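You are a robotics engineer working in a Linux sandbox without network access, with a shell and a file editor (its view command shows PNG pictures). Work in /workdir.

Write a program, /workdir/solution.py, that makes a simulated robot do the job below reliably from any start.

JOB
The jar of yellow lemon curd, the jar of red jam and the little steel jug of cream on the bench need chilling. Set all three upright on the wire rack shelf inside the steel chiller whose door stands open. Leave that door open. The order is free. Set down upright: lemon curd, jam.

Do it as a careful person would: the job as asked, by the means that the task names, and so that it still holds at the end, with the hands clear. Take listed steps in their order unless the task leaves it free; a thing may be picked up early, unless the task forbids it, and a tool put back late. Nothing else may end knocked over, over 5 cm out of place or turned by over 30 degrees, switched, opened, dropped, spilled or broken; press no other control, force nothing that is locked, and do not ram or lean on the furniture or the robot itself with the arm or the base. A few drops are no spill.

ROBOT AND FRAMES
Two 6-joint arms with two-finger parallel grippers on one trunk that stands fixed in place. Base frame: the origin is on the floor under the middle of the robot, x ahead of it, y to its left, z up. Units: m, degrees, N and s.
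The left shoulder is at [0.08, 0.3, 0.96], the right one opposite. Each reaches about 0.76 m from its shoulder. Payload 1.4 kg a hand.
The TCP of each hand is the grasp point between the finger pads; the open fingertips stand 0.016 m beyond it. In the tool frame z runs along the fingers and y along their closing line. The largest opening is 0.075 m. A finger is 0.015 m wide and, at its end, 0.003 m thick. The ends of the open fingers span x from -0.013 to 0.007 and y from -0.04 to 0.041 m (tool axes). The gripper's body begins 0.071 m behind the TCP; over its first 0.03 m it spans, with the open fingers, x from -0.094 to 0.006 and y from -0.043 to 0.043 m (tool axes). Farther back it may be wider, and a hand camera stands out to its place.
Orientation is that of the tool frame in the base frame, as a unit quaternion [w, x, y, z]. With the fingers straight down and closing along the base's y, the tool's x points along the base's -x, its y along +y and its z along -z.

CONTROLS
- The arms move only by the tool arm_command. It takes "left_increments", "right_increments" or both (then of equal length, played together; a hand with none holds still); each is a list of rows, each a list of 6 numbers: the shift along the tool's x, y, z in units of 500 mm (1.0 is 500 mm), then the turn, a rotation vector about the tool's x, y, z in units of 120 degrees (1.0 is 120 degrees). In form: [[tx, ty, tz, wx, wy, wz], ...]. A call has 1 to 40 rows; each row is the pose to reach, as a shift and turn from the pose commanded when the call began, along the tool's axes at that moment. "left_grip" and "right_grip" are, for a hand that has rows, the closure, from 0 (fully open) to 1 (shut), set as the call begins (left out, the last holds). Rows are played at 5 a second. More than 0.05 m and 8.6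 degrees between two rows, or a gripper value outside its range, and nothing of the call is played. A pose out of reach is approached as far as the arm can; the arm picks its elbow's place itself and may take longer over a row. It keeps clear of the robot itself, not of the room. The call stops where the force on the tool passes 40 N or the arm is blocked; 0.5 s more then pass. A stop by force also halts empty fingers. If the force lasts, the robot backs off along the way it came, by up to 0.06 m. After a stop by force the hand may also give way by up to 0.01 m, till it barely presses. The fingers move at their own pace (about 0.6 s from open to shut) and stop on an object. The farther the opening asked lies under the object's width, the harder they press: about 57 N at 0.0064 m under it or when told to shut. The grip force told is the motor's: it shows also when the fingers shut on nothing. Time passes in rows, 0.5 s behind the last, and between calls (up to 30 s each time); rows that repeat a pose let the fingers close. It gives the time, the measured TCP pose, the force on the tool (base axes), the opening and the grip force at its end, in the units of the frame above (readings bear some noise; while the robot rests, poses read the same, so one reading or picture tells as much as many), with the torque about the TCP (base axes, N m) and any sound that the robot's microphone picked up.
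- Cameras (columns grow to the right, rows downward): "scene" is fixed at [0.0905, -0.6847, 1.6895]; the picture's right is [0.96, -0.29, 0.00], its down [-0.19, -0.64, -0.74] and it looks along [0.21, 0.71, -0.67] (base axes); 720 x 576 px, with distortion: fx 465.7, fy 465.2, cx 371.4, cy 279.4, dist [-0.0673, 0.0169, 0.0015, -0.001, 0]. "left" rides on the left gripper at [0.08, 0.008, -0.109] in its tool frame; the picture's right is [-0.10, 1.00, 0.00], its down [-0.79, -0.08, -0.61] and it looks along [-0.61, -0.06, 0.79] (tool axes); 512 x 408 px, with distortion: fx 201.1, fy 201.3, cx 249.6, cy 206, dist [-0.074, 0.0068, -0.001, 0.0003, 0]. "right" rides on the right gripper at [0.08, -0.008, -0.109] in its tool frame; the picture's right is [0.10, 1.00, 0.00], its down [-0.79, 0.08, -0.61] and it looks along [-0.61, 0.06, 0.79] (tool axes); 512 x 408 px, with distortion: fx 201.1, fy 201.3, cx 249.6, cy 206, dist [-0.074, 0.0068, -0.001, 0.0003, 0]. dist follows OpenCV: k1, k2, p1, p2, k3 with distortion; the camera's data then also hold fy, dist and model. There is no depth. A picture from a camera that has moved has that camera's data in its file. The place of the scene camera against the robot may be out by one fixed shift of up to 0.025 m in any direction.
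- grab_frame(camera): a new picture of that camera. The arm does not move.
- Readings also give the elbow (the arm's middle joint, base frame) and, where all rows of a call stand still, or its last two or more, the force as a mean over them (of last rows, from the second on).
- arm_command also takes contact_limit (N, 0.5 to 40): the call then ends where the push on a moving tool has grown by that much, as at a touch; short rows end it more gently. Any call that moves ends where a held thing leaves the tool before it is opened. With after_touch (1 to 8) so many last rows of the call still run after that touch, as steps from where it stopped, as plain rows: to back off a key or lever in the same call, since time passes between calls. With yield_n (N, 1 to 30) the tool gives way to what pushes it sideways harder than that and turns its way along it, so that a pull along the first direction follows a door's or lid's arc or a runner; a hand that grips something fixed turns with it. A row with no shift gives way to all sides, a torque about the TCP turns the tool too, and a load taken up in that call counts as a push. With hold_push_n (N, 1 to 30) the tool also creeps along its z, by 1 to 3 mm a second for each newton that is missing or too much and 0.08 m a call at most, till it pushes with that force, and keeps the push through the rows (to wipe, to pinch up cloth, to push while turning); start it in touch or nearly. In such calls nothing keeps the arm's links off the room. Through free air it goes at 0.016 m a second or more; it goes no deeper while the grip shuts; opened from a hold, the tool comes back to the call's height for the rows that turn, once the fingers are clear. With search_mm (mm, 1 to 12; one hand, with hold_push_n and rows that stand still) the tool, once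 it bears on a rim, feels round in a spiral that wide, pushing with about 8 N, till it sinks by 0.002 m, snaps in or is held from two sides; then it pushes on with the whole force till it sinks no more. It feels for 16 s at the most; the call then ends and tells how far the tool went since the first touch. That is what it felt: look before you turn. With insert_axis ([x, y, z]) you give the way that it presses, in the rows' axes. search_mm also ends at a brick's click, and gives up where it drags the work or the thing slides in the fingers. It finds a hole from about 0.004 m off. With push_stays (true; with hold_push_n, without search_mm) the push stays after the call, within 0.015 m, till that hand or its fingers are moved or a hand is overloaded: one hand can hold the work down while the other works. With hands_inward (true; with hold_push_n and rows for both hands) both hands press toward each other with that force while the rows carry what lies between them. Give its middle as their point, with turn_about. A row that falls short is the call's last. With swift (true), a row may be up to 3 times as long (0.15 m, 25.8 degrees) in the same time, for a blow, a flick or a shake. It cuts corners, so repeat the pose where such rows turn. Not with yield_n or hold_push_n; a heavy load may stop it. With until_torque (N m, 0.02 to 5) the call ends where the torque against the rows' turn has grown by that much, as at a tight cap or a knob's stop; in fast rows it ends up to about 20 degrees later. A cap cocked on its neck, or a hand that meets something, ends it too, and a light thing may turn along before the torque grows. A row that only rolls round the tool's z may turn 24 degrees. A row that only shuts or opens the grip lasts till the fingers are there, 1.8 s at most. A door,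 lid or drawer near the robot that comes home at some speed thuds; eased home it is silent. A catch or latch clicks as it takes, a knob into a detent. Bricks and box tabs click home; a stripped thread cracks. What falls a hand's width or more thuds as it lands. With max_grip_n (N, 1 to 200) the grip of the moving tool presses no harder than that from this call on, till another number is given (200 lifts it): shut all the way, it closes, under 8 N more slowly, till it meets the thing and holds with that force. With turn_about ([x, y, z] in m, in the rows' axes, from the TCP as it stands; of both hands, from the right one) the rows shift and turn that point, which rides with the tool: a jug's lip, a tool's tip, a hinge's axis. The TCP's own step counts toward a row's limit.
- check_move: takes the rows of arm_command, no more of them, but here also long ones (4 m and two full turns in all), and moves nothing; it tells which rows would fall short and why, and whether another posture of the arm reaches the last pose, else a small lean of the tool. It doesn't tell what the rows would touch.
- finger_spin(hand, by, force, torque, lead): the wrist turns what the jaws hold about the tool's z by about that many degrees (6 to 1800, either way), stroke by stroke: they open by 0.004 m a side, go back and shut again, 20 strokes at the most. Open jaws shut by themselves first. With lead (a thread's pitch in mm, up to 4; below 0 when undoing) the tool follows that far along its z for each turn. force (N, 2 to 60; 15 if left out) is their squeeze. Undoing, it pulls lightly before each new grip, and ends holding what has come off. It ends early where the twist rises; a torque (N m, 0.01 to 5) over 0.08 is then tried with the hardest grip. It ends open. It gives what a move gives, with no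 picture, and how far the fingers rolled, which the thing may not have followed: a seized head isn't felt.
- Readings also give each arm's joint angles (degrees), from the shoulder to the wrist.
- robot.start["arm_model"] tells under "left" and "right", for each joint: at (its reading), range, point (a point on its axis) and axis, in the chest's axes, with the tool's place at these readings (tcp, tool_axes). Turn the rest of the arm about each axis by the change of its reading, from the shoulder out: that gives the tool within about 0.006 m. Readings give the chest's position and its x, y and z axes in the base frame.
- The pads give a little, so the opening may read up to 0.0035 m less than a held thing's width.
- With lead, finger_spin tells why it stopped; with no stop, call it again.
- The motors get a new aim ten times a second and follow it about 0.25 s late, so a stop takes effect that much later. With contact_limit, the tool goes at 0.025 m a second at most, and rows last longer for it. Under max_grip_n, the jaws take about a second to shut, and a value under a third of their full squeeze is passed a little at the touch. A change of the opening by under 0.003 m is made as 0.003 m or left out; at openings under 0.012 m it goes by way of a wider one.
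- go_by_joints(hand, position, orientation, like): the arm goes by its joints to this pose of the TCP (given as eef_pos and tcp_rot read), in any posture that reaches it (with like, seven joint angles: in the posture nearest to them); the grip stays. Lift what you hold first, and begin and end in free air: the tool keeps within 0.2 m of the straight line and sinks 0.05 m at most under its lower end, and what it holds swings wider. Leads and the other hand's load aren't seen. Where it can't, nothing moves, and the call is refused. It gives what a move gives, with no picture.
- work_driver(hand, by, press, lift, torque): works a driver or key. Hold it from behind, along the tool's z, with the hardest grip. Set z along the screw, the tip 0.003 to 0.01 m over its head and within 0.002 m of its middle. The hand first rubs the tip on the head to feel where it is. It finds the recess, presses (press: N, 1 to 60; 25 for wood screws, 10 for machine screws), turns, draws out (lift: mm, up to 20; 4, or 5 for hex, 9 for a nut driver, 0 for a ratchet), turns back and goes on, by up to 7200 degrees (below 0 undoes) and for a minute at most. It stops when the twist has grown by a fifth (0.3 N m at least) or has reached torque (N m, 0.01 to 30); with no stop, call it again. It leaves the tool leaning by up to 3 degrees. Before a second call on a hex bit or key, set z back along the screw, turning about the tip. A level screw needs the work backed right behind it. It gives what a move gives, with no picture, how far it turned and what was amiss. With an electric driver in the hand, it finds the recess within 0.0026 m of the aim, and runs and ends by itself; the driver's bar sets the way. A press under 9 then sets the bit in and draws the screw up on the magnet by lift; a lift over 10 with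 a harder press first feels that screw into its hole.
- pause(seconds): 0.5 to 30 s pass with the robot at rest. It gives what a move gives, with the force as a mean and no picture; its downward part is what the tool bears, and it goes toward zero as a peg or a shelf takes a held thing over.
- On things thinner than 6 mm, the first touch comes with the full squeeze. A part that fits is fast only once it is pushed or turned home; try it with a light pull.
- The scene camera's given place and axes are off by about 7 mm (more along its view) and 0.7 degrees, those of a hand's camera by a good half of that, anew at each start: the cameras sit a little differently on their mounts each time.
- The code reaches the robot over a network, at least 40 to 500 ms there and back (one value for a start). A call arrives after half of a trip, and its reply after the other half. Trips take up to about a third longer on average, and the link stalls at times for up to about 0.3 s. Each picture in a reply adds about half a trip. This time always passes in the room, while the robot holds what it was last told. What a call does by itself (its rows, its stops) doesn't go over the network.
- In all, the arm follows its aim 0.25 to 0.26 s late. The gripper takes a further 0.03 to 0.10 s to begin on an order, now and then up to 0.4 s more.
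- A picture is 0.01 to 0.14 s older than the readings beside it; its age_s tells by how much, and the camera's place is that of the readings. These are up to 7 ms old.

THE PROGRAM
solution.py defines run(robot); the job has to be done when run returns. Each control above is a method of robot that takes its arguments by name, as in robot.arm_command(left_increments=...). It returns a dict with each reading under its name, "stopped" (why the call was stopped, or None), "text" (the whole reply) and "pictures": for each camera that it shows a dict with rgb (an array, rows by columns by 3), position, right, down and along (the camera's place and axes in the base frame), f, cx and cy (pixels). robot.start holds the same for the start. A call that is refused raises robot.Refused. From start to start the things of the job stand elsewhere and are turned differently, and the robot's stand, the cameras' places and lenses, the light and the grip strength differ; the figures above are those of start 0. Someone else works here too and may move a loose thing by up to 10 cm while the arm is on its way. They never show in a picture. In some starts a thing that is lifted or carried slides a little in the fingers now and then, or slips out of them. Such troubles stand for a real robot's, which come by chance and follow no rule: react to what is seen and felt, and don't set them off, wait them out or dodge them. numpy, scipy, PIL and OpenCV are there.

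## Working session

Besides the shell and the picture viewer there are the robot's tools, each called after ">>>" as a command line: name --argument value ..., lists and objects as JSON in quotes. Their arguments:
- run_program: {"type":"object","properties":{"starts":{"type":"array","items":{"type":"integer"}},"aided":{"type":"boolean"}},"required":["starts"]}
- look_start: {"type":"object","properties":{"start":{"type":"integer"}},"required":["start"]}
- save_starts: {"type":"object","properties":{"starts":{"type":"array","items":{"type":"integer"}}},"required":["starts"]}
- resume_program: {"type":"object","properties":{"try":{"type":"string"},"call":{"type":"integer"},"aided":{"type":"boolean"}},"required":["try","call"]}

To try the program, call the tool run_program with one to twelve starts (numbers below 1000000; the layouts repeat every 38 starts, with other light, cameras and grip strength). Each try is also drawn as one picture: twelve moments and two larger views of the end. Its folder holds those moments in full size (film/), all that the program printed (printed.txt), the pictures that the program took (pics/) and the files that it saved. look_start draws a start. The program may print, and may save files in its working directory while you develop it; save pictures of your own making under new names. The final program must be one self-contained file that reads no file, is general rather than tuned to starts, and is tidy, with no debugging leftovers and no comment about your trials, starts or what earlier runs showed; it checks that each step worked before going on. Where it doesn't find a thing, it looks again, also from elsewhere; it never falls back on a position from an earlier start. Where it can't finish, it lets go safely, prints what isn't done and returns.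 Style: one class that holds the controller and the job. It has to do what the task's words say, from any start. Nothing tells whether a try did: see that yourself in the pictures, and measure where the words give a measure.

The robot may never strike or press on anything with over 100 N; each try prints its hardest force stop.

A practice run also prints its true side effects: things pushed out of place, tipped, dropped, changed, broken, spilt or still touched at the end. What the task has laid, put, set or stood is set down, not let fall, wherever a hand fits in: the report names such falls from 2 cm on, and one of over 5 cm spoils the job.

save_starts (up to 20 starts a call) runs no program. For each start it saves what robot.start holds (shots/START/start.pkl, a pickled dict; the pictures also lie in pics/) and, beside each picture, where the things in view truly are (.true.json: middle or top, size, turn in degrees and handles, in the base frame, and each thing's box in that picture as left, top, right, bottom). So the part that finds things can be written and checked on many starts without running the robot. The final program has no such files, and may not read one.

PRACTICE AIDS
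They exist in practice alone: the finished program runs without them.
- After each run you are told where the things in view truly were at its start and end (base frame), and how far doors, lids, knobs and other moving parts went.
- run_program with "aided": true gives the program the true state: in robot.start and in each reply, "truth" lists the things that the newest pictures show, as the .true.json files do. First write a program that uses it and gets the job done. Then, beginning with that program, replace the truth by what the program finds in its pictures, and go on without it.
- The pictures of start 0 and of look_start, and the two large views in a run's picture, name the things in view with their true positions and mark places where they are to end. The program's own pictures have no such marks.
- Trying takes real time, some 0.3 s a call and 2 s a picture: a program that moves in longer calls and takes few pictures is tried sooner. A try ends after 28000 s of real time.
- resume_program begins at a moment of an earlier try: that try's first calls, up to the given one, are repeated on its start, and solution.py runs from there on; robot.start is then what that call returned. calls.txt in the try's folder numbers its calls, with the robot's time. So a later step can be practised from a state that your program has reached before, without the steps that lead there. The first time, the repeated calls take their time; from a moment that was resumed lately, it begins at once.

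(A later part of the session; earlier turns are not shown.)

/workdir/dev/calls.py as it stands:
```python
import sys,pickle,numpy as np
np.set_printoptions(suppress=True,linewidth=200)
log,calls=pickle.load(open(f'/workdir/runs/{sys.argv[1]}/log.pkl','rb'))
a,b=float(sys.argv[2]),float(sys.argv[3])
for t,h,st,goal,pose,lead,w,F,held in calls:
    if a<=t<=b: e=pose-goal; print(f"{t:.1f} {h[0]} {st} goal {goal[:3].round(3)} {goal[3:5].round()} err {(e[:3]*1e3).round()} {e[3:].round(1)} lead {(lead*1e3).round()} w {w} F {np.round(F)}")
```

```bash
                return [*best, goal]
        if wary:
            return self.route(hand, goal)
        raise Trouble(f"there is no free way for the {hand} arm")

    # Moving.

    def lead(self, hand):
        """How far the command lies ahead of the reading, in the tool's axes: the soft joints sag and stick."""
        (position, axes), (aim, aim_axes) = self.reading(hand), self.aim[hand]
        if self.eased[hand]:
            aim_axes = aim_axes @ WRIST_EASE[1].T
            aim = aim - aim_axes @ WRIST_EASE[0]
        return (aim - position) @ axes, axes.T @ aim_axes

    def send(self, hand, poses, lead):
        """Plays one call through these poses, commanding each with the given lead.

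        Under the weight of a jar the last row eases the wrist, so that its motor doesn't stay stalled.
        """
        plain = self.as_read(hand, poses)
        positions, axes = ahead(plain, lead)
        ease = bool(self.held) and self.held.shape is JAR
        if ease:
            position, last_axes = ahead((positions[-1], axes[-1]), WRIST_EASE)
            positions, axes = np.r_[positions, [position]], np.r_[axes, [last_axes]]
        aim, aim_axes = self.aim[hand]
        turns = Rotation.from_matrix(aim_axes.T @ axes).as_rotvec(degrees=True)
        nodes = np.r_[np.zeros((1, 6)), np.c_[(positions - aim) @ aim_axes, turns]]
        rows = subdivide(nodes, 0.035) / ([0.5] * 3 + [120] * 3)
        self.state = self.robot.arm_command(**{hand + "_increments": rows.tolist()})
        self.aim[hand], self.eased[hand] = (positions[-1], axes[-1]), ease
        stopped = self.state["stopped"]
        if stopped:
            self.aim[hand], self.eased[hand] = self.reading(hand), False
        elif "out of reach" in self.state["text"]:
            self.aim[hand], self.eased[hand] = ahead(self.reading(hand), lead), False
        if self.held and abs(self.opening(hand) - self.held.shape.grip_width) > 0.012:
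            thing, self.held = self.held, None
            raise Trouble(f"the {thing.name} slipped out of the fingers")
        if stopped and ease and "blocked" in stopped:
            self.aim[hand] = plain[0][-1], plain[1][-1]
            self.held.stalls += 1
            stopped = self.held.stalls > 3 and stopped
        if stopped:
            raise Trouble(f"the {hand} arm was {stopped}")

    def follow(self, hand, nodes, step=0.025, rows=5):
        """Goes through the nodes, and after every few rows takes out the error that the readings show."""
        last = self.pose(hand)
        path = subdivide([last, *nodes], step)
        for part in np.array_split(path, -(-len(path) // rows)):
            fading = np.linspace(1, 0, len(part) + 1)[1:, None]
            self.send(hand, part + (self.pose(hand) - last) * fading, self.lead(hand))
            last = part[-1]
            if np.linalg.norm(self.lead(hand)[0]) > (0.11 if self.held else 0.045):
                raise Trouble(f"something is in the way of the {hand} arm")

    def settle(self, hand, goal, tolerance=0.003, tries=6):
        """Corrects until the tool is at the goal; along the fingers' closing line it is twice as strict."""
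        for _ in range(tries):
            error = self.pose(hand) - goal
            sideways = error[:3] @ tool_axes(goal)[:, 1]
            if max(np.abs(error[:3]).max(), 2 * abs(sideways), np.abs(error[3:]).max() / 400) < tolerance:
                return
            self.follow(hand, [goal], 0.01)

    def creep(self, hand, goal):
        self.follow(hand, [goal], 0.006, 3)
        self.settle(hand, goal)

    def travel(self, hand, goal, wary=False):
        self.follow(hand, self.route(hand, goal, wary), 0.015 if self.held else 0.025, 4)
        self.settle(hand, goal, 0.008)

    def step_clear(self, hand):
        """Makes the small move that gives the empty hand and its arm the most room."""
        steps = self.rng.uniform([-0.08, -0.04, -0.03, -15, -25, 0], [0.01, 0.04, 0.06, 15, 5, 0], (600, 6))
        poses = self.pose(hand) + np.linspace(0.15, 1, 5)[:, None, None] * steps
        cost = tightness(self.gaps(hand, poses, self.obstacles(wary=True)), 0.035) ** 2
        self.follow(hand, [poses[-1, np.argmin(cost.mean(0) + 0.1 * path_length(steps))]], 0.012, 3)

    def park(self, hand):
        self.travel(hand, self.rest[hand], wary=True)

    def grip(self, hand, closure):
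        self.state = self.robot.arm_command(**{hand + "_increments": [[0.0] * 6] * 4, hand + "_grip": closure})
        if self.state["stopped"]:
            self.aim[hand], self.eased[hand] = self.reading(hand), False

    # Looking.

    def calibrate(self, hand):
        """Finds from the open fingers in the picture where the camera truly sits on the hand."""
        picture = self.robot.start["pictures"][hand]
        (position, axes), (tcp, tool) = camera_pose(picture), self.reading(hand)
        view = make_view(picture, (position - tcp) @ tool, tool.T @ axes)
        change, match, _ = register(view, np.zeros(3), np.full(6, 0.003), self.rng, FINGER_EDGES)
        self.mount[hand] = view.position + change[:3] * (match > 0.2), view.axes

    def picture(self, camera):
        return self.robot.grab_frame(camera=camera)["pictures"][camera]

    def mask_arm(self, view, hand):
        _, centres, radii = self.body(hand, self.pose(hand)[None])
        mask_balls(view, centres[0], radii)

    def look(self, hand, spread=(0.005, 0.02)):
        """A view of the hand's camera, fitted to the furniture; the fit also corrects the hand's pose."""
        tool = tcp, axes = self.tool(hand)
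        view = make_view(self.picture(hand), *ahead(tool, self.mount[hand]))
        mask_own_hand(view, tcp, axes, self.opening(hand))
        self.mask_arm(view, OTHER[hand])
        bare = placed_at(view, view.position, view.axes)
        for thing in self.things:
            if thing.foot is not None:
                hide(bare, thing.shape, foot_under(thing.shape, self.pose(hand)) if thing is self.held else thing.foot)
        change, match, count = register(bare, tcp, np.repeat(spread, 3), self.rng)
        view.fitted = match > 0.3 and count > 60
        if view.fitted:
            shift, twist = self.bias[hand]
            self.bias[hand] = shift + change[:3], twist @ Rotation.from_rotvec(change[3:] @ axes).as_matrix()
            view = moved(view, change, tcp)
        return add_features(view)

    def look_from_above(self):
        view = make_view(self.picture("scene"), self.scene.position, self.scene.axes)
        for hand in SIDE:
            self.mask_arm(view, hand)
        view.fitted = True
        return add_features(view)

    def find_room(self):
        """Finds the chiller. Should an arm hide it, both hands are drawn in a little and it is looked for again."""
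        found = find_chiller(self.robot.start["pictures"]["scene"], self.rng)
        for _ in range(3):
            if found is None:
                for hand in SIDE:
                    self.follow(hand, [self.pose(hand) - [0.01, 0, 0, 0, 12, 0]], 0.015)
                found = find_chiller(self.picture("scene"), self.rng)
        if found is None:
            raise Trouble("the chiller is not in sight")
        self.axes, self.origin, self.scene = found

    def locate(self, views, thing):
        """Looks for the thing about its last place, or else everywhere. A thing that is hidden keeps its place."""
        if thing.foot is not None:
            level = RACK if thing.done else BENCH
            feet, scores = search(views, thing.name, level, thing.foot[1] - 0.13, thing.foot[1] + 0.13)
            near = np.linalg.norm((feet - thing.foot)[:, :2], axis=1) < 0.015
            here = scores[near].max(initial=-1)
            if here > max(scores.max() - 0.08, 0.06):
                thing.foot = feet[near][np.argmax(scores[near])]
                return
            if here > -0.05 and scores.max() < SURE:
                return
        found = search(views, thing.name, BENCH, -0.9, 0.2), search(views, thing.name, RACK, -0.2, 0.2)
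        feet, scores = map(np.concatenate, zip(*found))
        thing.foot, thing.votes = feet[np.argmax(scores)] if scores.max() > SURE else None, 0.0
        thing.done = thing.foot is not None and thing.foot[2] == RACK

    def survey(self, spread=(0.005, 0.02)):
        """Finds all things anew with all three cameras."""
        views = [view for view in [self.look(hand, spread) for hand in SIDE] if view.fitted] + [self.look_from_above()]
        for thing in self.things:
            self.locate(views, thing)
            if thing.foot is None:
                continue
            if not thing.done:
                self.clear_to = min(thing.foot[1] - 0.05, self.clear_to or 0.0)
            for view in views:
                if thing.shape is JAR:
                    hide(view, JAR, thing.foot)
                else:
                    self.find_handle(view, thing, sharpen(view, JUG, thing.foot, (0.006, 0.005, 0.003)))

    def find_handle(self, view, thing, foot):
        thing.votes = thing.votes + handle_votes(view, foot)
        thing.handle = HANDLE_TURNS[np.argmax(thing.votes)]

    def look_closely(self, hand, thing):
        """Measures the place of the thing in front of the hand. Gives False if it doesn't stand there any more."""
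        view = self.look(hand, (0.002, 0.008))
        feet, scores = search([view], thing.name, BENCH, thing.foot[1] - 0.11, thing.foot[1] + 0.11)
        here = scores[np.linalg.norm((feet - thing.foot)[:, :2], axis=1) < 0.013].max(initial=-1)
        if here < max(scores.max() - 0.08, 0.0):
            return False
        thing.foot = sharpen(view, thing.shape, thing.foot, (0.01, 0.008, 0.006))
        if thing.shape is JUG:
            self.find_handle(view, thing, thing.foot)
        return True

    def measure_sag(self, hand):
        """How much lower the held thing hangs than it would if it had been taken perfectly and hadn't slid."""
        view, shape, grip = self.look(hand), self.held.shape, self.held.grip
        view = placed_at(view, *ahead((grip[:3] + UP, tool_axes(grip)), self.mount[hand]))
        foot = foot_under(shape, grip) + UP
        return foot[2] - sharpen(view, shape, foot - 0.004 * UP, (0.006, 0.002, 0.012), shape.steady_from)[2]

    def choose_rest(self, hand):
        """A pose near the shoulder, with room all round, from which the camera overlooks the bench."""
        shoulder = (np.array([0.06, 0.3 * SIDE[hand], 0.0]) - self.origin) @ self.axes
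        facing = np.degrees(np.arctan2(-0.25 - shoulder[1], -0.05 - shoulder[0]))
        spans = np.arange(-60, 61, 6.0), np.arange(0.18, 0.37, 0.03), [1.08, 1.11, 1.14, 1.17]
        swing, reach, height = lattice(*spans).reshape(-1, 3).T
        way = np.radians(swing)
        places = np.stack([shoulder[0] + reach * np.cos(way), shoulder[1] + reach * np.sin(way), height], -1)
        poses = make_poses(places, np.degrees(np.arctan2(-0.25 - places[:, 1], 0.25 - places[:, 0])), 38.0)
        room = np.minimum(self.gaps(hand, poses, self.obstacles()).min(-1), 0.05)
        return poses[np.argmax(room - 0.05 * reach - 0.05 * height - 2e-4 * np.abs(swing - 0.3 * facing))]

    def choose_outlook(self, hand, point, heading):
        """The least risky pose, clear of all that may stand on the bench, in which the fingers point at this spot."""
        spans = [0.1, 0.13, 0.16, 0.2], [-30, -15, 0, 15, 30], [5, 15, 25, 35, 45, 60]
        distance, swing, pitch = lattice(*spans).reshape(-1, 3).T
        poses = make_poses(point, heading + swing, pitch)
        poses[:, :3] -= distance[:, None] * tool_axes(poses)[:, :, 2]
        risk = tightness(self.gaps(hand, poses, self.obstacles(wary=True)), 0.035)
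        risk += distance + np.abs(swing) / 300 + np.abs(pitch - 28) / 300
        return risk.min(), poses[np.argmin(risk)]

    def look_around(self):
        """Looks along the bench from close by, a stretch at a time, until no thing is missing."""
        for y in (-0.25, 0.0, -0.5, 0.12, -0.7):
            if all(thing.foot is not None for thing in self.things):
                break
            outlooks = {hand: self.choose_outlook(hand, np.array([-0.05, y, 0.96]), self.rest[hand][3]) for hand in SIDE}
            hand = min(SIDE, key=lambda hand: outlooks[hand][0])
            if outlooks[hand][0] < 0.8:
                self.employ(hand)
                self.travel(hand, outlooks[hand][1], wary=True)
                self.survey()

    # Planning.

    def bench_options(self, hand, thing, feet, pitches):
        """Grips on the thing, were it at these feet, by foot, heading and pitch, and their risks."""
        poses = grip_poses(thing.shape, feet[:, None, None], HEADINGS[:, None], np.array(pitches, float))
        lane = [(0.0, 0.0), (0.03, 0.0), (0.06, 0.0), (0.085, 0.01), (0.01, 0.03)]
        return poses, self.lane_risk(hand, poses, self.obstacles(thing), lane) + (HEADINGS[:, None] / 400) ** 2

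    def best_grip(self, hand, thing, pitches):
        poses, risk = self.bench_options(hand, thing, thing.foot[None], pitches)
        if thing.shape is JUG:
            risk = risk + handle_risk(thing.handle - HEADINGS[:, None])
        best = np.unravel_index(np.argmin(risk), risk.shape)
        return risk[best] + 0.05 * (hand != self.busy), poses[best]

    def best_entry(self, hand, shape, slot, slots):
        """The least risky pose for setting a thing in this slot, even with jars in all the others."""
        posts = [(*other[:2], 0.042, RACK + JAR.height) for other in slots if other is not slot]
        poses = grip_poses(shape, slot, np.arange(-48.0, 49.0, 3.0), shape.pitch)
        lane = [(0.0, 0.0), (0.03, 0.01), (0.07, 0.014), (0.11, 0.014), (0.15, 0.014)]
        risk = self.lane_risk(hand, poses, (FURNITURE, posts), lane) + (poses[:, 3] / 150) ** 2
        return risk.min(), poses[np.argmin(risk)]

    def best_relay(self, thing, entries):
        """A way to set the thing elsewhere on the bench, from where a hand can take it to its slot."""
        feet = lattice([-0.08, -0.06], np.arange(0.08, self.clear_to + 0.05, -0.04), [BENCH]).reshape(-1, 3)
        feet = feet[post_distance(feet + 0.05 * UP, self.obstacles(thing)[1]) > 0.06]
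        plans = [SimpleNamespace(risk=np.inf)]
        if len(feet) == 0:
            return plans[0]
        options = {hand: self.bench_options(hand, thing, feet, thing.shape.pitches) for hand in SIDE}
        onward = np.min([options[hand][1][:, :, :2].min(-1) + entries[hand][0] for hand in SIDE], 0)
        for hand, (poses, risks) in options.items():
            for index, pitch in enumerate(thing.shape.pitches):
                risk, grip = self.best_grip(hand, thing, [pitch])
                spin = HEADINGS[:, None] - grip[3]
                total = risk + risks[:, :, index, None] + onward[:, None, :] + (spin / 500) ** 2
                if thing.shape is JUG:
                    total = total + handle_risk(thing.handle + spin - HEADINGS)
                foot, heading, _ = np.unravel_index(np.argmin(total), total.shape)
                target = poses[foot, heading, index]
                plans.append(SimpleNamespace(thing=thing, risk=total.min() + 0.25, hand=hand, grip=grip, target=target))
        return min(plans, key=lambda plan: plan.risk)

    def share_rack(self):
        """The places on the rack that are taken, and as many free ones as are still needed."""
        taken = [thing.foot for thing in self.things if thing.done]
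        free = []
        for y in sorted(np.arange(-0.15, 0.151, 0.005), key=lambda y: np.abs(y - SLOT_SIDES).min()):
            slot = np.array([SLOT_DEPTH, y, RACK])
            if len(taken + free) < len(self.things) and all(np.linalg.norm(slot - foot) > 0.1 for foot in taken + free):
                free.append(slot)
        return taken, free

    def plan(self, things, first=None):
        """Shares the free slots out among the things, and gives the move for the first, or else the easiest."""
        taken, slots = self.share_rack()
        if not slots:
            raise Trouble("there is no room left on the rack")
        moves = {}
        for thing in things:
            grips = {hand: self.best_grip(hand, thing, thing.shape.pitches[:2]) for hand in SIDE}
            for index, slot in enumerate(slots):
                entries = {hand: self.best_entry(hand, thing.shape, slot, slots + taken) for hand in SIDE}
                hand = min(SIDE, key=lambda hand: grips[hand][0] + entries[hand][0])
                moves[thing.name, index] = SimpleNamespace(
                    thing=thing, risk=grips[hand][0] + entries[hand][0], hand=hand, grip=grips[hand][1],
                    target=entries[hand][1], entries=entries, least=min(entry[0] for entry in entries.values()))

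        def effort(share):
            return sum(min(move.risk, move.least + 0.45) + 0.05 * abs(move.target[1] - move.grip[1]) for move in share)

        def turn_of(move):
            return move.thing is not first, move.risk - move.least + 0.15 * (move.thing.shape is JUG) + move.thing.tries

        orders = permutations(range(len(slots)), min(len(slots), len(things)))
        shares = [[moves[thing.name, index] for thing, index in zip(things, order)] for order in orders]
        move = min(min(shares, key=effort), key=turn_of)
        if move.risk > move.least + 0.3:
            move = min(move, self.best_relay(move.thing, move.entries), key=lambda move: move.risk)
        return move

    # The job.

    def employ(self, hand):
        """Gets the other arm out of the way."""
        if self.busy == OTHER[hand]:
            self.park(self.busy)
        self.busy = hand

    def approach(self, hand, thing, grip):
        """Slides the open fingers round the thing, looking before each step, and gives the pose that they reach."""
        self.travel(hand, backed_off(grip, 0.085) + 0.01 * RISE)
        for distance in (0.056, 0.034, 0.0):
            if not self.look_closely(hand, thing):
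                raise Trouble(f"the {thing.name} is no longer where it was")
            if thing.shape is JUG and handle_risk(thing.handle - grip[3]) > 1.5:
                raise Trouble("the jug's handle is in the way")
            grip = grip_poses(thing.shape, thing.foot, grip[3], grip[4])
            self.creep(hand, backed_off(grip, distance))
        return grip

    def pick(self, hand, thing, grip):
        """Takes the thing and lifts it just clear."""
        grip = self.approach(hand, thing, grip)
        thing.free_lead = self.lead(hand)
        self.grip(hand, 1.0)
        if thing.shape is JAR and self.opening(hand) > JAR.grip_width + 0.002:  # on the shoulder, under the lid
            grip = grip + (self.opening(hand) - JAR.grip_width + 0.004) * RISE
            self.grip(hand, 0.0)
            self.creep(hand, grip)
            self.grip(hand, 1.0)
        if abs(self.opening(hand) - thing.shape.grip_width) > thing.shape.grip_slack:
            raise Trouble(f"the fingers did not close properly on the {thing.name}")
        self.held, thing.grip, thing.stalls = thing, grip, 0
        self.settle(hand, grip + 0.015 * RISE, 0.005, 10)
        self.follow(hand, [grip + 0.03 * RISE - [0.01, 0, 0, 0, 0, 0]], 0.008)

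    def put(self, hand, target):
        """Carries the held thing to the target, sets it down there and draws the hand back."""
        thing, on_rack = self.held, target[2] > RACK
        front = backed_off(target, 0.135 / np.cos(np.radians(target[3]))) if on_rack else target + 0.02 * RISE
        self.travel(hand, front + 0.016 * RISE)
        sag = np.clip(self.measure_sag(hand), -0.004, 0.02)
        clear = min(sag + 0.014, 0.026) * RISE
        self.settle(hand, front + clear)
        self.creep(hand, target + clear)
        self.set_down(hand, target + sag * RISE)
        thing.foot, thing.done, thing.votes = foot_under(thing.shape, target), on_rack, 0.0
        thing.handle += target[3] - thing.grip[3]
        self.withdraw(hand, 0.14 if on_rack else 0.09)

    def set_down(self, hand, target):
        """Lowers the held thing, hands its weight over to what it stands on, and opens the fingers."""
        below = target - 0.004 * RISE
        self.follow(hand, [below], 0.004)
        loaded, free = self.lead(hand), self.held.free_lead
        unbend = Rotation.from_matrix(loaded[1].T @ free[1]).as_rotvec()
        for share in (0.33, 0.67, 1.0):
            twist = loaded[1] @ Rotation.from_rotvec(share * unbend).as_matrix()
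            self.send(hand, below[None], (loaded[0] + share * (free[0] - loaded[0]), twist))
        self.held = None
        self.send(hand, np.r_[below[:2], self.pose(hand)[2], below[3:]][None], free)
        self.grip(hand, 0.0)

    def withdraw(self, hand, distance):
        pose = self.pose(hand) * [1, 1, 1, 1, 1, 0]
        self.follow(hand, [backed_off(pose, 0.045) + 0.005 * RISE], 0.005, 2)
        self.follow(hand, [backed_off(pose, distance) + 0.012 * RISE], 0.012, 3)

    def recover(self, hand):
        """After a step that failed: puts back what is held, frees the hand, and looks at everything again."""
        if self.held:
            if self.pose(hand)[2] > RACK and self.pose(hand)[0] > -0.06:
                self.follow(hand, [backed_off(self.pose(hand), self.pose(hand)[0] + 0.07)], 0.008, 3)
            self.put(hand, self.held.grip)
        else:
            self.grip(hand, 0.0)
            self.send(hand, self.pose(hand)[None], (np.zeros(3), np.eye(3)))
            self.withdraw(hand, 0.06)
        self.step_clear(hand)
        self.survey()

    def shift(self, things):
        """Has a close look at the thing that is next and, if the plan still holds then, moves it."""
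        move = self.plan(things)
        thing, hand, planned = move.thing, move.hand, move.thing.foot
        thing.tries += 0.1
        self.employ(hand)
        outlook = self.choose_outlook(hand, thing.foot + 0.6 * thing.shape.height * UP, move.grip[3])[1]
        self.travel(hand, outlook, wary=True)
        self.survey()
        if thing.foot is None or np.linalg.norm(thing.foot - planned) > 0.04:
            return
        move = self.plan(self.waiting(), thing)
        if move.hand == hand and move.thing is thing:
            self.pick(hand, thing, move.grip)
            self.put(hand, move.target)
            self.locate([self.look(hand)], thing)

    def waiting(self):
        return [thing for thing in self.things if thing.foot is not None and not thing.done]

    def work(self):
        for hand in SIDE:
            self.calibrate(hand)
        self.find_room()
        for hand in SIDE:
            self.rest[hand] = self.choose_rest(hand)
            self.step_clear(hand)
            self.park(hand)
        self.survey((0.01, 0.045))
        for _ in range(14):
            try:
                self.look_around()
                if not self.waiting():
                    break
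                self.shift(self.waiting())
            except Trouble as trouble:
                print(f"Starting over: {trouble}.")
                self.recover(self.busy)
        if self.busy:
            self.park(self.busy)
EOF
python - <<'EOF'
s=open('/workdir/src/a_geometry.py').read()
s=s.replace('''SIDE = {"left": 1, "right": -1}\n''','''SIDE = {"left": 1, "right": -1}\nOTHER = {"left": "right", "right": "left"}\n''')
s=s.replace("SLOTS = [np.array([0.072, y, RACK]) for y in (0.125, 0.0, -0.125)]","SLOT_DEPTH, SLOT_SIDES = 0.072, np.array([0.125, 0.0, -0.125])")
s=s.replace("grip_width=0.063,\n    pitch=2,","grip_width=0.063, grip_slack=0.0025,\n    steady_from=0.09, pitch=2,")
s=s.replace("grip_width=0.048,\n    pitch=14,","grip_width=0.048, grip_slack=0.005,\n    steady_from=0.0, pitch=14,")
s=s.replace('''def tool_axes(poses):''','''def ahead(frame, lead):
    """The place and axes that lie off a frame by the lead, a shift and a turn in the frame's own axes."""
    return frame[0] + frame[1] @ lead[0], frame[1] @ lead[1]


def tool_axes(poses):''')
s=s.replace('''def handle_risk(''','''def tightness(gaps, margin):
    return (np.maximum(1 - gaps / margin, 0) ** 2).sum(-1)


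def handle_risk(''')
open('/workdir/src/a_geometry.py','w').write(s)
s=open('/workdir/src/c_things.py').read()
s=s.replace("BINS = 12\n","BINS = 12\nSURE = 0.15\n")
open('/workdir/src/c_things.py','w').write(s)
EOF
cat > dev/tail.py <<'EOF'


import pickle, time, traceback
TRUE = {'lemon curd': 'lemon curd jar', 'jam': 'strawberry jam jar', 'jug': 'little milk jug'}
def mm(v): return '(' + ' '.join(f'{x * 1e3:.0f}' for x in np.ravel(v)) + ')'


class Dev(ChillerJob):
    def setup(self):
        self.log = []; self.T = {}; self.calls = []; self.lines = []; self.now = {}
        self.note(self.robot.start); self.frame()
    def frame(self):
        d = self.T.get('blast chiller door')
        if d and not hasattr(self, 'tyaw'):
            pv = np.array(d['pivot']); v = pv[:2] - np.array(d['centre'][:2])
            self.tyaw = round(np.degrees(np.arctan2(v[1], v[0]) - np.arctan2(.017, .247)) / 5) * 5
            self.torigin = (pv + turn('z', self.tyaw) @ [0.037, -0.246, 0]) * [1, 1, 0]
    def say(self, *a, loud=False):
        line = f"{self.state['time_s']:.0f} " + ' '.join(str(x) for x in a); self.lines.append(line)
        if loud: print(line)
    def note(self, r):
        now = {t['name']: t for t in r.get('truth') or []}
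        self.T.update(now); self.frame(); return now
    def truth(self, name, T=None):
        t = (T or self.T).get(TRUE[name])
        if t is None or not hasattr(self, 'tyaw'): return None
        c = np.array(t['centre']); c[2] -= SHAPES[name].height / 2
        if name == 'jug': c -= 0.0095 * np.array([np.cos(np.radians(t['yaw'])), np.sin(np.radians(t['yaw'])), 0])
        return (c - self.torigin) @ turn('z', self.tyaw), t['yaw'] - self.tyaw, t['tilt']
    def picture(self, camera):
        r = self.robot.grab_frame(camera=camera); self.now = self.note(r); self.last = r['pictures'][camera]
        return self.last
    def record(self, camera, view):
        p = {k: v for k, v in self.last.items() if k != 'rgb'}; p['png'] = cv2.imencode('.png', self.last['rgb'])[1]
        self.log.append(dict(camera=camera, picture=p, position=view.position, axes=view.axes, fitted=view.fitted, free=np.packbits(view.free), stage=self.stage(),
            poses={h: self.pose(h) for h in SIDE}, opening={h: self.opening(h) for h in SIDE}, bias=dict(self.bias), room=(self.axes, self.origin), held=self.held and self.held.name, mount=self.mount,
            grip=self.held and self.held.grip, truth={n: self.truth(n) for n in TRUE}, fresh=[n for n in TRUE if TRUE[n] in self.now], belief={t.name: (t.foot, t.handle) for t in self.things}, time=self.state['time_s']))
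    def stage(self):
        return (['end'] + [f.name for f in traceback.extract_stack() if f.name in ('survey', 'pick', 'approach', 'put', 'work', 'recover', 'shift', 'set_down', 'withdraw', 'park', 'step_clear')])[-1]
    def look(self, hand, *a, **k):
        before = self.bias[hand]
        view = super().look(hand, *a, **k); self.record(hand, view)
        self.say(f'#{len(self.log) - 1} look', self.stage(), hand, view.fitted, mm(self.bias[hand][0] - before[0]), Rotation.from_matrix(before[1].T @ self.bias[hand][1]).as_rotvec(degrees=True).round(1), loud=not view.fitted)
        return view
    def look_from_above(self):
        view = super().look_from_above(); self.record('scene', view); return view
    def compare(self, thing, what, limit):
        t = self.truth(thing.name)
        if thing.foot is None: return self.say(what, thing.name, 'LOST', loud=True)
        if t is None: return self.say(what, thing.name, thing.foot.round(3))
        e = thing.foot - t[0]; h = (thing.handle - t[1] + 180) % 360 - 180 if thing.shape is JUG and not thing.done else 0
        self.say(what, thing.name, mm(e), f'handle {h:.0f}' if h else '', f'tilt {t[2]}' if t[2] else '', loud=TRUE[thing.name] in self.now and (np.abs(e).max() > limit or abs(h) > 25 and what == 'close'))
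    def survey(self, *a):
        super().survey(*a)
        for thing in self.things: self.compare(thing, 'survey', 0.02)
    def look_closely(self, hand, thing):
        ok = super().look_closely(hand, thing); self.compare(thing, 'close', 0.008); return ok
    def measure_sag(self, hand):
        sag = super().measure_sag(hand); t = self.truth(self.held.name)
        self.say('sag', self.held.name, mm(sag), t and (mm(foot_under(self.held.shape, self.pose(hand)) - t[0]), t[2]), loud=abs(sag) > 0.006); return sag
    def grip(self, hand, closure):
        super().grip(hand, closure); self.say('grip', closure, self.opening(hand), self.pose(hand).round(3))
    def plan(self, things, first=None):
        m = super().plan(things, first)
        self.say(f"PLAN {m.thing.name} {m.hand[0]} {m.risk:.2f} {mm(m.grip[:2])} h{m.grip[3]:.0f} p{m.grip[4]:.0f} -> {'rack' if m.target[2] > RACK else 'RELAY'} {mm(m.target[1])} h{m.target[3]:.0f}", loud=bool(first) and (m.risk > 0.4 or m.target[2] < RACK)); return m
    def route(self, hand, goal, wary=False):
        r = super().route(hand, goal, wary)
        g = self.gaps(hand, subdivide([self.pose(hand), *r], 0.01), self.obstacles(self.held), self.held).min(0)
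        self.say('route', self.stage(), hand, mm(g), np.array(r).round(2).tolist()); return r
    def send(self, hand, poses, lead):
        try:
            super().send(hand, poses, lead)
        finally:
            self.calls.append((self.state['time_s'], hand, self.stage(), poses[-1], self.pose(hand), lead[0], self.opening(hand), self.state[hand + '_contact_force'], self.held and self.held.name))
            extra = [l for l in self.state['text'].split('\n') if 'out of reach' in l or l.startswith('heard')]
            if extra or self.state['stopped']: self.say('TEXT', self.stage(), (self.state['stopped'] or '')[:70], self.pose(hand)[:3].round(3), [l[:12] + l[l.find('('):][:60] for l in extra], loud=True)
EOF
cat > dev/run_dev.py <<'EOF'


def run(robot):
    np.set_printoptions(suppress=True, linewidth=200)
    job = Dev(robot); job.setup()
    try:
        job.work()
    except Trouble as e:
        job.say('FAILED', e, loud=True)
    finally:
        job.say('END', [t.name for t in job.things if not t.done] or 'all done', f'cpu {time.process_time():.0f}', loud=True)
        pickle.dump((job.log, job.calls), open('log.pkl', 'wb')); open('log.txt', 'w').write('\n'.join(job.lines) + '\n')
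EOF
python build.py dev && python -c "import solution"; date
```

```text
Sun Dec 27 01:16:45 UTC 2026
```

>>> run_program --starts '[1,4]' --aided true

```text
start 1: the program ran to its end; ended at 754 s after 503 calls; force stops 0; side effects: none; picture: runs/022_start1/film.png
truly, at the start (base frame, m): little milk jug middle [0.508, -0.013, 0.93], turned 41.0 degrees; lemon curd jar middle [0.51, 0.17, 0.957], turned 59.0 degrees; strawberry jam jar middle [0.544, -0.117, 0.957], turned 165.0 degrees; small dough roll tray middle [0.5, -0.293, 0.906], turned -90.0 degrees; right dough roll middle [0.5, -0.343, 0.92], turned 90.0 degrees; left dough roll middle [0.5, -0.243, 0.92], turned 90.0 degrees; spare lids drawer middle [0.624, 0.33, 0.711], slid to 0.0 (shut 0.0, open 0.42); blast chiller door middle [0.296, 0.569, 1.105], turned to 90.0 degrees (shut 0.0, open 100.0); dough prover door middle [0.598, -0.251, 1.106], turned to 0.0 degrees (shut 0.0, open 100.0); water jug middle [0.536, -0.597, 0.965], turned -130.0 degrees; prover water dish middle [0.69, -0.34, 0.968], turned 90.0 degrees; bulk cupboard left door middle [0.478, -0.208, 0.501], turned to 0.0 degrees (shut 0.0, open 100.0)
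truly, at the end (base frame, m): little milk jug middle [0.667, 0.214, 1.09], turned 23.0 degrees; lemon curd jar middle [0.658, 0.456, 1.117], turned 60.0 degrees; strawberry jam jar middle [0.657, 0.337, 1.117], turned 156.0 degrees; blast chiller door middle [0.296, 0.569, 1.105], turned to 90.0 degrees (shut 0.0, open 100.0); left dough roll middle [0.5, -0.243, 0.92], turned 90.0 degrees; small dough roll tray middle [0.5, -0.293, 0.906], turned -90.0 degrees; right dough roll middle [0.5, -0.343, 0.92], turned 90.0 degrees; dough prover door middle [0.598, -0.251, 1.106], turned to 0.0 degrees (shut 0.0, open 100.0)
truly, parts that move: spare lids drawer slides from 0 (shut) to 420 (open) mm: 0 at the start, 0 to 0 on the way, 0 at the end; blast chiller door turns from 0 (shut) to 100 (open) degrees: 90 at the start, 90 to 90 on the way, 90 at the end; dough prover door turns from 0 (shut) to 100 (open) degrees: 0 at the start, 0 to 0 on the way, 0 at the end; bulk cupboard left door turns from 0 (shut) to 100 (open) degrees: 0 at the start, 0 to 0 on the way, 0 at the end; blast chiller switch turns from 0 (shut) to 24 (open) degrees: 0 at the start, 0 to 0 on the way, 0 at the end; mint leaves drawer slides from 0 (shut) to 115 (open) mm: 0 at the start, 0 to 0 on the way, 0 at the end; dough prover switch turns from 0 (shut) to 24 (open) degrees: 0 at the start, 0 to 0 on the way, 0 at the end
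88 #9 look put left False (0 0 0) [0. 0. 0.]
130 #11 look survey left False (0 0 0) [0. 0. 0.]
138 #14 look approach left False (0 0 0) [0. 0. 0.]
138 close jam (10 -6 -1)  
143 #15 look approach left False (0 0 0) [0. 0. 0.]
143 close jam (11 -4 -0)  
146 #16 look approach left False (0 0 0) [0. 0. 0.]
146 close jam (11 -5 0)  
167 TEXT put stopped in row 4 (left hand): the held thing left the tool; the comman [-0.068 -0.462  1.133] []
Starting over: the jam slipped out of the fingers.
228 TEXT put stopped in row 5 (left hand): the held thing left the tool; the comman [-0.063 -0.466  1.126] []
Starting over: the jam slipped out of the fingers.
274 TEXT pick stopped in row 3 (left hand): the held thing left the tool; the comman [-0.089 -0.356  0.98 ] []
Starting over: the jug slipped out of the fingers.
316 close jam (9 3 1)  
342 TEXT put stopped in row 5 (left hand): the arm was blocked; the commanded pose  [-0.065 -0.4    1.14 ] []
346 TEXT put stopped in row 5 (left hand): the arm was blocked; the commanded pose  [-0.071 -0.279  1.133] []
361 TEXT put stopped in row 2 (left hand): the arm was blocked; the commanded pose  [-0.067 -0.002  1.129] []
365 TEXT put stopped in row 4 (left hand): the arm was blocked; the commanded pose  [-0.068  0.     1.125] []
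Starting over: the left arm was stopped in row 4 (left hand): the arm was blocked; the commanded pose is now the measured one.
528 TEXT put stopped in row 4 (left hand): the held thing left the tool; the comman [-0.073 -0.414  1.111] []
Starting over: the jam slipped out of the fingers.
606 TEXT put stopped in row 4 (left hand): the arm was blocked; the commanded pose  [-0.064 -0.003  1.125] []
610 TEXT put stopped in row 4 (left hand): the arm was blocked; the commanded pose  [-0.069 -0.001  1.126] []
613 TEXT put stopped in row 4 (left hand): the arm was blocked; the commanded pose  [-0.068 -0.001  1.12 ] []
617 TEXT put stopped in row 4 (left hand): the arm was blocked; the commanded pose  [-0.069 -0.001  1.122] []
Starting over: the left arm was stopped in row 4 (left hand): the arm was blocked; the commanded pose is now the measured one.
754 END all done cpu 144

start 4: the program ran to its end; ended at 451 s after 329 calls; force stops 0; side effects: none; picture: runs/022_start4/film.png
truly, at the start (base frame, m): little milk jug middle [0.352, 0.096, 0.93], turned -178.0 degrees; lemon curd jar middle [0.365, 0.223, 0.957], turned 59.0 degrees; strawberry jam jar middle [0.363, -0.052, 0.957], turned -164.0 degrees; blast chiller door middle [0.146, 0.419, 1.105], turned to 90.0 degrees (shut 0.0, open 100.0); dough prover door middle [0.448, -0.401, 1.106], turned to 0.0 degrees (shut 0.0, open 100.0); right dough roll middle [0.35, -0.268, 0.92], turned 90.0 degrees; small dough roll tray middle [0.35, -0.218, 0.906], turned -90.0 degrees; prover water dish middle [0.54, -0.49, 0.968], turned 90.0 degrees; water jug middle [0.386, -0.747, 0.965], turned -130.0 degrees; left dough roll middle [0.35, -0.168, 0.92], turned 90.0 degrees; spare lids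 drawer middle [0.474, 0.18, 0.711], slid to 0.0 (shut 0.0, open 0.42); blast chiller switch middle [0.425, 0.02, 1.346], turned to 0.0 degrees (shut 0.0, open 24.0)
truly, at the end (base frame, m): little milk jug middle [0.494, 0.07, 1.09], turned 155.0 degrees; lemon curd jar middle [0.507, 0.315, 1.117], turned 52.0 degrees; strawberry jam jar middle [0.504, 0.187, 1.117], turned -154.0 degrees; right dough roll middle [0.35, -0.268, 0.92], turned 90.0 degrees; blast chiller door middle [0.146, 0.427, 1.105], turned to 91.9 degrees (shut 0.0, open 100.0); small dough roll tray middle [0.35, -0.218, 0.906], turned -90.0 degrees; left dough roll middle [0.35, -0.168, 0.92], turned 90.0 degrees; dough prover door middle [0.448, -0.401, 1.106], turned to 0.0 degrees (shut 0.0, open 100.0); prover water dish middle [0.54, -0.49, 0.968], turned 90.0 degrees; blast chiller switch middle [0.425, 0.02, 1.346], turned to 0.0 degrees (shut 0.0, open 24.0); mint leaves drawer middle [0.078, 0.389, 1.462], slid to 0.0 (shut 0.0, open 0.115)
truly, parts that move: blast chiller door turns from 0 (shut) to 100 (open) degrees: 90 at the start, 90 to 91.9 on the way, 91.9 at the end; dough prover door turns from 0 (shut) to 100 (open) degrees: 0 at the start, 0 to 0 on the way, 0 at the end; spare lids drawer slides from 0 (shut) to 420 (open) mm: 0 at the start, 0 to 0 on the way, 0 at the end; blast chiller switch turns from 0 (shut) to 24 (open) degrees: 0 at the start, 0 to 0 on the way, 0 at the end; mint leaves drawer slides from 0 (shut) to 115 (open) mm: 0 at the start, 0 to 0 on the way, 0 at the end; silver pearls drawer slides from 0 (shut) to 115 (open) mm: 0 at the start, 0 to 0 on the way, 0 at the end
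rm would meet the robot's body; short by 0.005 "]
180 TEXT shift  [-0.178  0.086  1.013] ["left hand ou(row 1: the arm would meet the robot's body; short by 0.009 "]
180 TEXT shift  [-0.178  0.086  1.013] ["left hand ou(row 1: the arm would meet the robot's body; short by 0.006 "]
182 TEXT shift  [-0.178  0.086  1.014] ["left hand ou(row 1: the arm would meet the robot's body; short by 0.007 "]
183 TEXT shift  [-0.178  0.086  1.014] ["left hand ou(row 2: the arm would meet the robot's body; short by 0.005 "]
183 TEXT shift  [-0.178  0.086  1.014] ["left hand ou(row 1: the arm would meet the robot's body; short by 0.005 "]
184 TEXT shift  [-0.178  0.086  1.014] ["left hand ou(row 1: the arm would meet the robot's body; short by 0.009 "]
185 TEXT shift  [-0.178  0.086  1.014] ["left hand ou(row 1: the arm would meet the robot's body; short by 0.006 "]
186 TEXT shift  [-0.178  0.086  1.014] ["left hand ou(row 1: the arm would meet the robot's body; short by 0.007 "]
187 TEXT shift  [-0.178  0.086  1.014] ["left hand ou(row 2: the arm would meet the robot's body; short by 0.005 "]
188 TEXT shift  [-0.178  0.086  1.014] ["left hand ou(row 1: the arm would meet the robot's body; short by 0.005 "]
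189 TEXT shift  [-0.178  0.086  1.014] ["left hand ou(row 1: the arm would meet the robot's body; short by 0.009 "]
190 TEXT shift  [-0.178  0.086  1.014] ["left hand ou(row 1: the arm would meet the robot's body; short by 0.006 "]
191 TEXT shift  [-0.178  0.086  1.014] ["left hand ou(row 1: the arm would meet the robot's body; short by 0.007 "]
192 TEXT shift  [-0.178  0.086  1.014] ["left hand ou(row 2: the arm would meet the robot's body; short by 0.005 "]
193 TEXT shift  [-0.178  0.086  1.014] ["left hand ou(row 1: the arm would meet the robot's body; short by 0.005 "]
193 TEXT shift  [-0.178  0.086  1.014] ["left hand ou(row 1: the arm would meet the robot's body; short by 0.009 "]
194 TEXT shift  [-0.178  0.086  1.014] ["left hand ou(row 1: the arm would meet the robot's body; short by 0.006 "]
195 TEXT shift  [-0.178  0.086  1.014] ["left hand ou(row 1: the arm would meet the robot's body; short by 0.007 "]
226 TEXT pick stopped in row 4 (left hand): the held thing left the tool; the comman [-0.062  0.127  1.085] []
Starting over: the lemon curd slipped out of the fingers.
281 TEXT pick stopped in row 4 (left hand): the held thing left the tool; the comman [-0.06   0.122  1.088] []
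Starting over: the lemon curd slipped out of the fingers.
451 END all done cpu 92
```

```bash
cd /workdir && grep -v route runs/022_start1/log.txt | grep -v "look survey right" | cut -c1-130 | sed -n 1,125p
```

```text
20 #0 look survey left True (22 -4 -11) [0.2 2.4 4.2]
20 survey lemon curd (1 2 1)  
20 survey jam (0 1 1)  
20 survey jug (1 -1 0) handle -161 
20 PLAN lemon curd l 0.05 (-69 -168) h0 p2 -> rack (-125) h0
46 #3 look survey left True (3 4 -0) [-1.2 -0.3  2.2]
46 survey lemon curd (1 1 1)  
46 survey jam (0 3 1)  
46 survey jug (1 1 0) handle -167 
46 PLAN lemon curd l 0.01 (-69 -169) h0 p2 -> rack (125) h0
54 #6 look approach left True (2 -5 -2) [ 0.8  0.6 -0.5]
54 close lemon curd (-3 1 2)  
58 #7 look approach left True (1 -1 -1) [-0.1 -0.   0. ]
58 close lemon curd (-0 -0 2)  
61 #8 look approach left True (-1 -1 0) [-0.1  0.1 -0. ]
61 close lemon curd (2 0 4)  
68 grip 1.0 0.063 [-0.068 -0.17   1.004  0.021  1.945 -0.101]
88 #9 look put left False (0 0 0) [0. 0. 0.]
88 sag lemon curd (4) ('(-6 7 8)', 4)
108 grip 0.0 0.075 [ 0.073  0.124  1.168 -0.074  2.266  0.465]
118 #10 look shift left True (7 -6 2) [-0.1  0.3 -3.7]
118 PLAN jam l 0.04 (-36 -454) h0 p6 -> rack (0) h3
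130 #11 look survey left False (0 0 0) [0. 0. 0.]
130 survey lemon curd (1 1 1)  
130 survey jam (3 2 1)  
130 survey jug (1 0 0) handle -149 
130 PLAN jam l 0.06 (-33 -455) h0 p6 -> rack (0) h0
138 #14 look approach left False (0 0 0) [0. 0. 0.]
138 close jam (10 -6 -1)  
143 #15 look approach left False (0 0 0) [0. 0. 0.]
143 close jam (11 -4 -0)  
146 #16 look approach left False (0 0 0) [0. 0. 0.]
146 close jam (11 -5 0)  
152 grip 1.0 0.064 [-0.024 -0.463  1.    -0.293  5.737 -0.622]
167 TEXT put stopped in row 4 (left hand): the held thing left the tool; the comman [-0.068 -0.462  1.133] []
169 grip 0.0 0.075 [-0.067 -0.462  1.133 -2.694 -1.638 -7.895]
178 #17 look survey left True (-7 7 -2) [ 0.4 -1.9  5.3]
178 survey lemon curd (1 3 1)  
178 survey jam (7 5 1)  
178 survey jug (-2 -1 0) handle -179 
178 PLAN jam l 0.01 (-42 -450) h0 p6 -> rack (0) h0
193 #20 look survey left True (-2 6 6) [-1.2 -1.4  0.3]
193 survey lemon curd (1 2 1)  
193 survey jam (4 1 1)  
193 survey jug (-2 -2 0) handle 1 
193 PLAN jam l 0.01 (-45 -454) h0 p6 -> rack (0) h0
201 #23 look approach left True (-1 -4 -4) [ 0.9  0.7 -0.1]
201 close jam (2 1 2)  
204 #24 look approach left True (-1 -1 -1) [-0.1  0.4 -0.1]
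204 close jam (1 1 1)  
209 #25 look approach left True (0 -1 -1) [0.1 0.1 0.1]
209 close jam (2 1 1)  
214 grip 1.0 0.0635 [-0.047 -0.453  1.001  0.546  6.069  0.137]
228 TEXT put stopped in row 5 (left hand): the held thing left the tool; the comman [-0.063 -0.466  1.126] []
230 grip 0.0 0.0747 [-0.063 -0.465  1.126 -6.701  0.585 -5.965]
240 #26 look survey left True (1 -1 -1) [-0.   0.7 -0.1]
240 survey lemon curd (1 1 1)  
240 survey jam (9 4 1)  
240 survey jug (-5 0 0) handle 1 
240 PLAN jug l 0.04 (-89 -360) h6 p17 -> rack (-125) h0
249 #29 look survey left True (-2 7 8) [-0.6 -2.   0.4]
249 survey lemon curd (1 3 1)  
249 survey jam (0 0 1)  
249 survey jug (1 2 0) handle 1 
249 PLAN jug l 0.05 (-83 -357) h0 p11 -> rack (-125) h0
256 #32 look approach left True (2 -1 -4) [ 0.2  1.2 -0.5]
256 close jug (-0 1 -1) handle 1 
260 #33 look approach left True (0 -1 -0) [ 0.2  0.2 -0. ]
260 close jug (-2 2 -1) handle 1 
263 #34 look approach left True (-0 -1 -1) [-0.   0.2 -0.2]
263 close jug (-1 2 0) handle 1 
268 grip 1.0 0.0485 [-0.085 -0.358  0.94   0.034 10.678 -0.327]
274 TEXT pick stopped in row 3 (left hand): the held thing left the tool; the comman [-0.089 -0.356  0.98 ] []
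276 grip 0.0 0.075 [-0.089 -0.356  0.98   0.614  9.414 -1.661]
288 #35 look survey left True (3 2 -0) [-0.  -0.1  0.2]
288 survey lemon curd (1 5 1)  
288 survey jam (0 -1 1)  
288 survey jug (-2 2 0) handle -156 
288 PLAN jam l 0.00 (-69 -466) h0 p2 -> rack (-125) h0
303 #38 look survey left True (-2 2 3) [-0.9 -1.2  0.4]
303 survey lemon curd (-2 1 1)  
303 survey jam (3 1 1)  
303 survey jug (-2 1 0) handle -6 
303 PLAN jam l 0.00 (-66 -464) h0 p2 -> rack (0) h0
312 #41 look approach left True (-0 -4 -3) [ 1.4  0.5 -0.2]
312 close jam (7 2 3)  
316 #42 look approach left True (-1 -0 -1) [-0.2  0.4  0. ]
316 close jam (9 3 1)  
320 #43 look approach left True (0 -1 -1) [ 0.   0.1 -0.1]
320 close jam (3 1 1)  
325 grip 1.0 0.0633 [-0.065 -0.464  1.     0.377  2.022  0.11 ]
342 TEXT put stopped in row 5 (left hand): the arm was blocked; the commanded pose  [-0.065 -0.4    1.14 ] []
346 TEXT put stopped in row 5 (left hand): the arm was blocked; the commanded pose  [-0.071 -0.279  1.133] []
356 #44 look put left True (8 -1 -5) [-0.3  2.3 -3.6]
356 sag jam (2) ('(3 5 2)', 5)
361 TEXT put stopped in row 2 (left hand): the arm was blocked; the commanded pose  [-0.067 -0.002  1.129] []
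365 TEXT put stopped in row 4 (left hand): the arm was blocked; the commanded pose  [-0.068  0.     1.125] []
383 #45 look put left True (-7 -1 1) [ 0.4 -1.3  3.6]
383 sag jam (1) ('(2 -5 8)', 5)
397 grip 0.0 0.0747 [-0.064 -0.465  1.004 -0.12   2.242 -0.196]
409 #46 look survey left True (2 5 5) [-0.2 -1.7  0.1]
409 survey lemon curd (-2 -0 1)  
409 survey jam (0 1 1)  
409 survey jug (-2 -0 0) handle -6 
409 PLAN jug l 0.00 (-104 -358) h-6 p17 -> rack (-125) h0
418 #49 look survey left True (-3 3 3) [-0.8  0.6 -0.4]
418 survey lemon curd (1 2 1)  
418 survey jam (0 0 1)  
418 survey jug (-2 2 0) handle -6 
418 PLAN jug l 0.00 (-104 -357) h0 p17 -> rack (-125) h0
426 #52 look approach left True (1 -0 1) [ 0.1 -0.2  0.1]
426 close jug (-3 0 0) handle -6 
430 #53 look approach left True (-1 -1 -1) [0.4 0.  0.1]
430 close jug (-2 2 -0) handle -6 
433 #54 look approach left True (-0 -1 -1) [-0.1  0.2 -0.2]
433 close jug (-1 1 -0) handle -6 
440 grip 1.0 0.0455 [-0.102 -0.359  0.938 -0.2   16.766 -0.094]
454 #55 look put left True (1 -6 -6) [ 0.3  2.1 -2. ]
454 sag jug (3) ('(-3 0 3)', 2)
474 grip 0.0 0.075 [ 0.068 -0.125  1.1    0.129 13.807 -0.018]
483 #56 look shift left True (2 2 1) [ 0.1  0.  -0.1]
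483 PLAN jam l 0.00 (-69 -466) h0 p2 -> rack (0) h0
492 #57 look survey left True (-3 6 8) [-1.5 -3.1  2.2]
492 survey lemon curd (-2 1 1)  
492 survey jam (3 2 1)  
```

```bash
cd /workdir && python dev/calls.py 022_start1 152 168 | cut -c1-140; echo; python dev/calls.py 022_start1 336 366| cut -c1-140
```

```text
153.1 l pick goal [-0.025 -0.462  1.015] [0. 6.] err [  1.  -1. -13.] [-0.1  1.5  0.6] lead [6. 1. 2.] w 0.064 F [-3.  3. -1.]
154.4 l pick goal [-0.025 -0.462  1.015] [0. 6.] err [  0.  -1. -12.] [-0.4  0.9  1.6] lead [-8.  2.  1.] w 0.064 F [-1. -0. -1.]
155.8 l pick goal [-0.025 -0.462  1.015] [0. 6.] err [ -0.   0. -11.] [-0.3  1.2  1.4] lead [-20.   3.  -0.] w 0.064 F [ 5. -5. -1.]
157.2 l pick goal [-0.025 -0.462  1.015] [0. 6.] err [ -2.   0. -10.] [-0.3  0.9  1.4] lead [-31.   3.  -1.] w 0.064 F [ 6. -8. -6.]
158.5 l pick goal [-0.025 -0.462  1.015] [0. 6.] err [ -1.   2. -10.] [-0.1  1.   1.7] lead [-41.   4.  -0.] w 0.064 F [ 3. -4. -5.]
159.8 l pick goal [-0.025 -0.462  1.015] [0. 6.] err [ -3.   2. -10.] [0.2 1.4 1.4] lead [-51.   2.  -1.] w 0.064 F [-4.  7. -7.]
161.2 l pick goal [-0.025 -0.462  1.015] [0. 6.] err [-0.  3. -6.] [0.2 0.9 0.9] lead [-61.   1.  -0.] w 0.064 F [ 3. -5. -7.]
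162.3 l pick goal [-0.025 -0.462  1.015] [0. 6.] err [-0.  1. -1.] [ 0.2 -0.   0.5] lead [-67.  -1.  -1.] w 0.064 F [-2.  1. -7.]
163.9 l pick goal [-0.035 -0.462  1.03 ] [0. 6.] err [3. 1. 2.] [ 0.2 -0.2 -0.3] lead [-69.  -1.  -1.] w 0.064 F [-2.  3. -8.]
166.6 l put goal [-0.073 -0.463  1.072] [-3.  5.] err [ 5.  1. 61.] [ 0.2 -6.5 -7.7] lead [-66.  -3.  -4.] w 0.0 F [-1.  0. -1.]

338.0 l put goal [-0.069 -0.444  1.087] [-7.  2.] err [ 1. -1. -2.] [ 0.7  1.7 -0.4] lead [-64.  -6.  -3.] w 0.0633 F [ 1. -1. -5.]
339.7 l put goal [-0.064 -0.425  1.142] [-14.   2.] err [  1.  -3. -10.] [-0.4  2.5 -1.1] lead [-66.  -6.  -6.] w 0.0633 F [ -3.   2. -10.]
342.0 l put goal [-0.062 -0.396  1.182] [-19.   2.] err [ -3.  -4. -42.] [-0.5  8.3  1.5] lead [-75.  -6. -10.] w 0.0633 F [-0.  0. -3.]
343.7 l put goal [-0.065 -0.339  1.18 ] [-13.   2.] err [  1.  -6. -19.] [-0.9  2.5  1. ] lead [-42.   0.  -5.] w 0.0633 F [ 1. -2. -5.]
346.0 l put goal [-0.069 -0.282  1.179] [-8.  2.] err [ -2.   3. -45.] [-0.3  7.8  4.6] lead [-62.   4. -11.] w 0.0633 F [-0. -0. -2.]
347.7 l put goal [-0.072 -0.224  1.177] [-3.  2.] err [  1.  -3. -14.] [-0.4  1.9  0.9] lead [-45.  -5.  -4.] w 0.0633 F [ 1. -2. -6.]
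349.5 l put goal [-0.075 -0.167  1.175] [3. 2.] err [0. 1. 1.] [ 0.2 -0.2  0.2] lead [-59.  -3.  -7.] w 0.0633 F [ 5. -2. -3.]
351.2 l put goal [-0.079 -0.11   1.174] [8. 2.] err [ 0. -1.  4.] [ 0.1 -0.1 -0.3] lead [-58.  -4.  -7.] w 0.0633 F [ 3. -2. -4.]
353.0 l put goal [-0.075 -0.054  1.174] [7. 2.] err [-2.  5. -1.] [ 0.7  0.9 -2.2] lead [-54.  -3.  -7.] w 0.0633 F [ 2. -1. -3.]
354.7 l put goal [-0.063  0.     1.176] [0. 2.] err [-5. -2. -6.] [ 0.1  1.3 -3.9] lead [-54. -10.  -7.] w 0.0633 F [-1. -0. -5.]
356.3 l put goal [-0.063  0.     1.176] [0. 2.] err [-1. -2.  1.] [-0.7 -0.3 -0.5] lead [-60. -13.  -4.] w 0.0633 F [-2.  0. -6.]
358.5 l put goal [-0.063  0.     1.176] [0. 2.] err [ 4. -3. -3.] [-0.5  0.8 -0.1] lead [-59. -12.  -3.] w 0.0633 F [ 2.  2. -7.]
359.7 l put goal [-0.063  0.     1.176] [0. 2.] err [-0. -3.  2.] [-0.5 -0.3  0.3] lead [-62.  -9.  -8.] w 0.0633 F [ 6.  1. -1.]
361.3 l put goal [-0.063  0.     1.176] [0. 2.] err [ -4.  -2. -48.] [-0.2  9.1 -1.3] lead [-60.  -6.  -7.] w 0.0633 F [ 1. -0. -4.]
363.3 l put goal [-0.063  0.     1.176] [0. 2.] err [  2.  -1. -23.] [-0.2  3.2 -0.6] lead [-48.  -3.  -2.] w 0.0633 F [ 0.  0. -8.]
365.3 l put goal [-0.063  0.     1.176] [0. 2.] err [ -5.   0. -51.] [ 0.2  9.6 -1.5] lead [-70.  -4.  -8.] w 0.0633 F [ 1.  0. -4.]
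```

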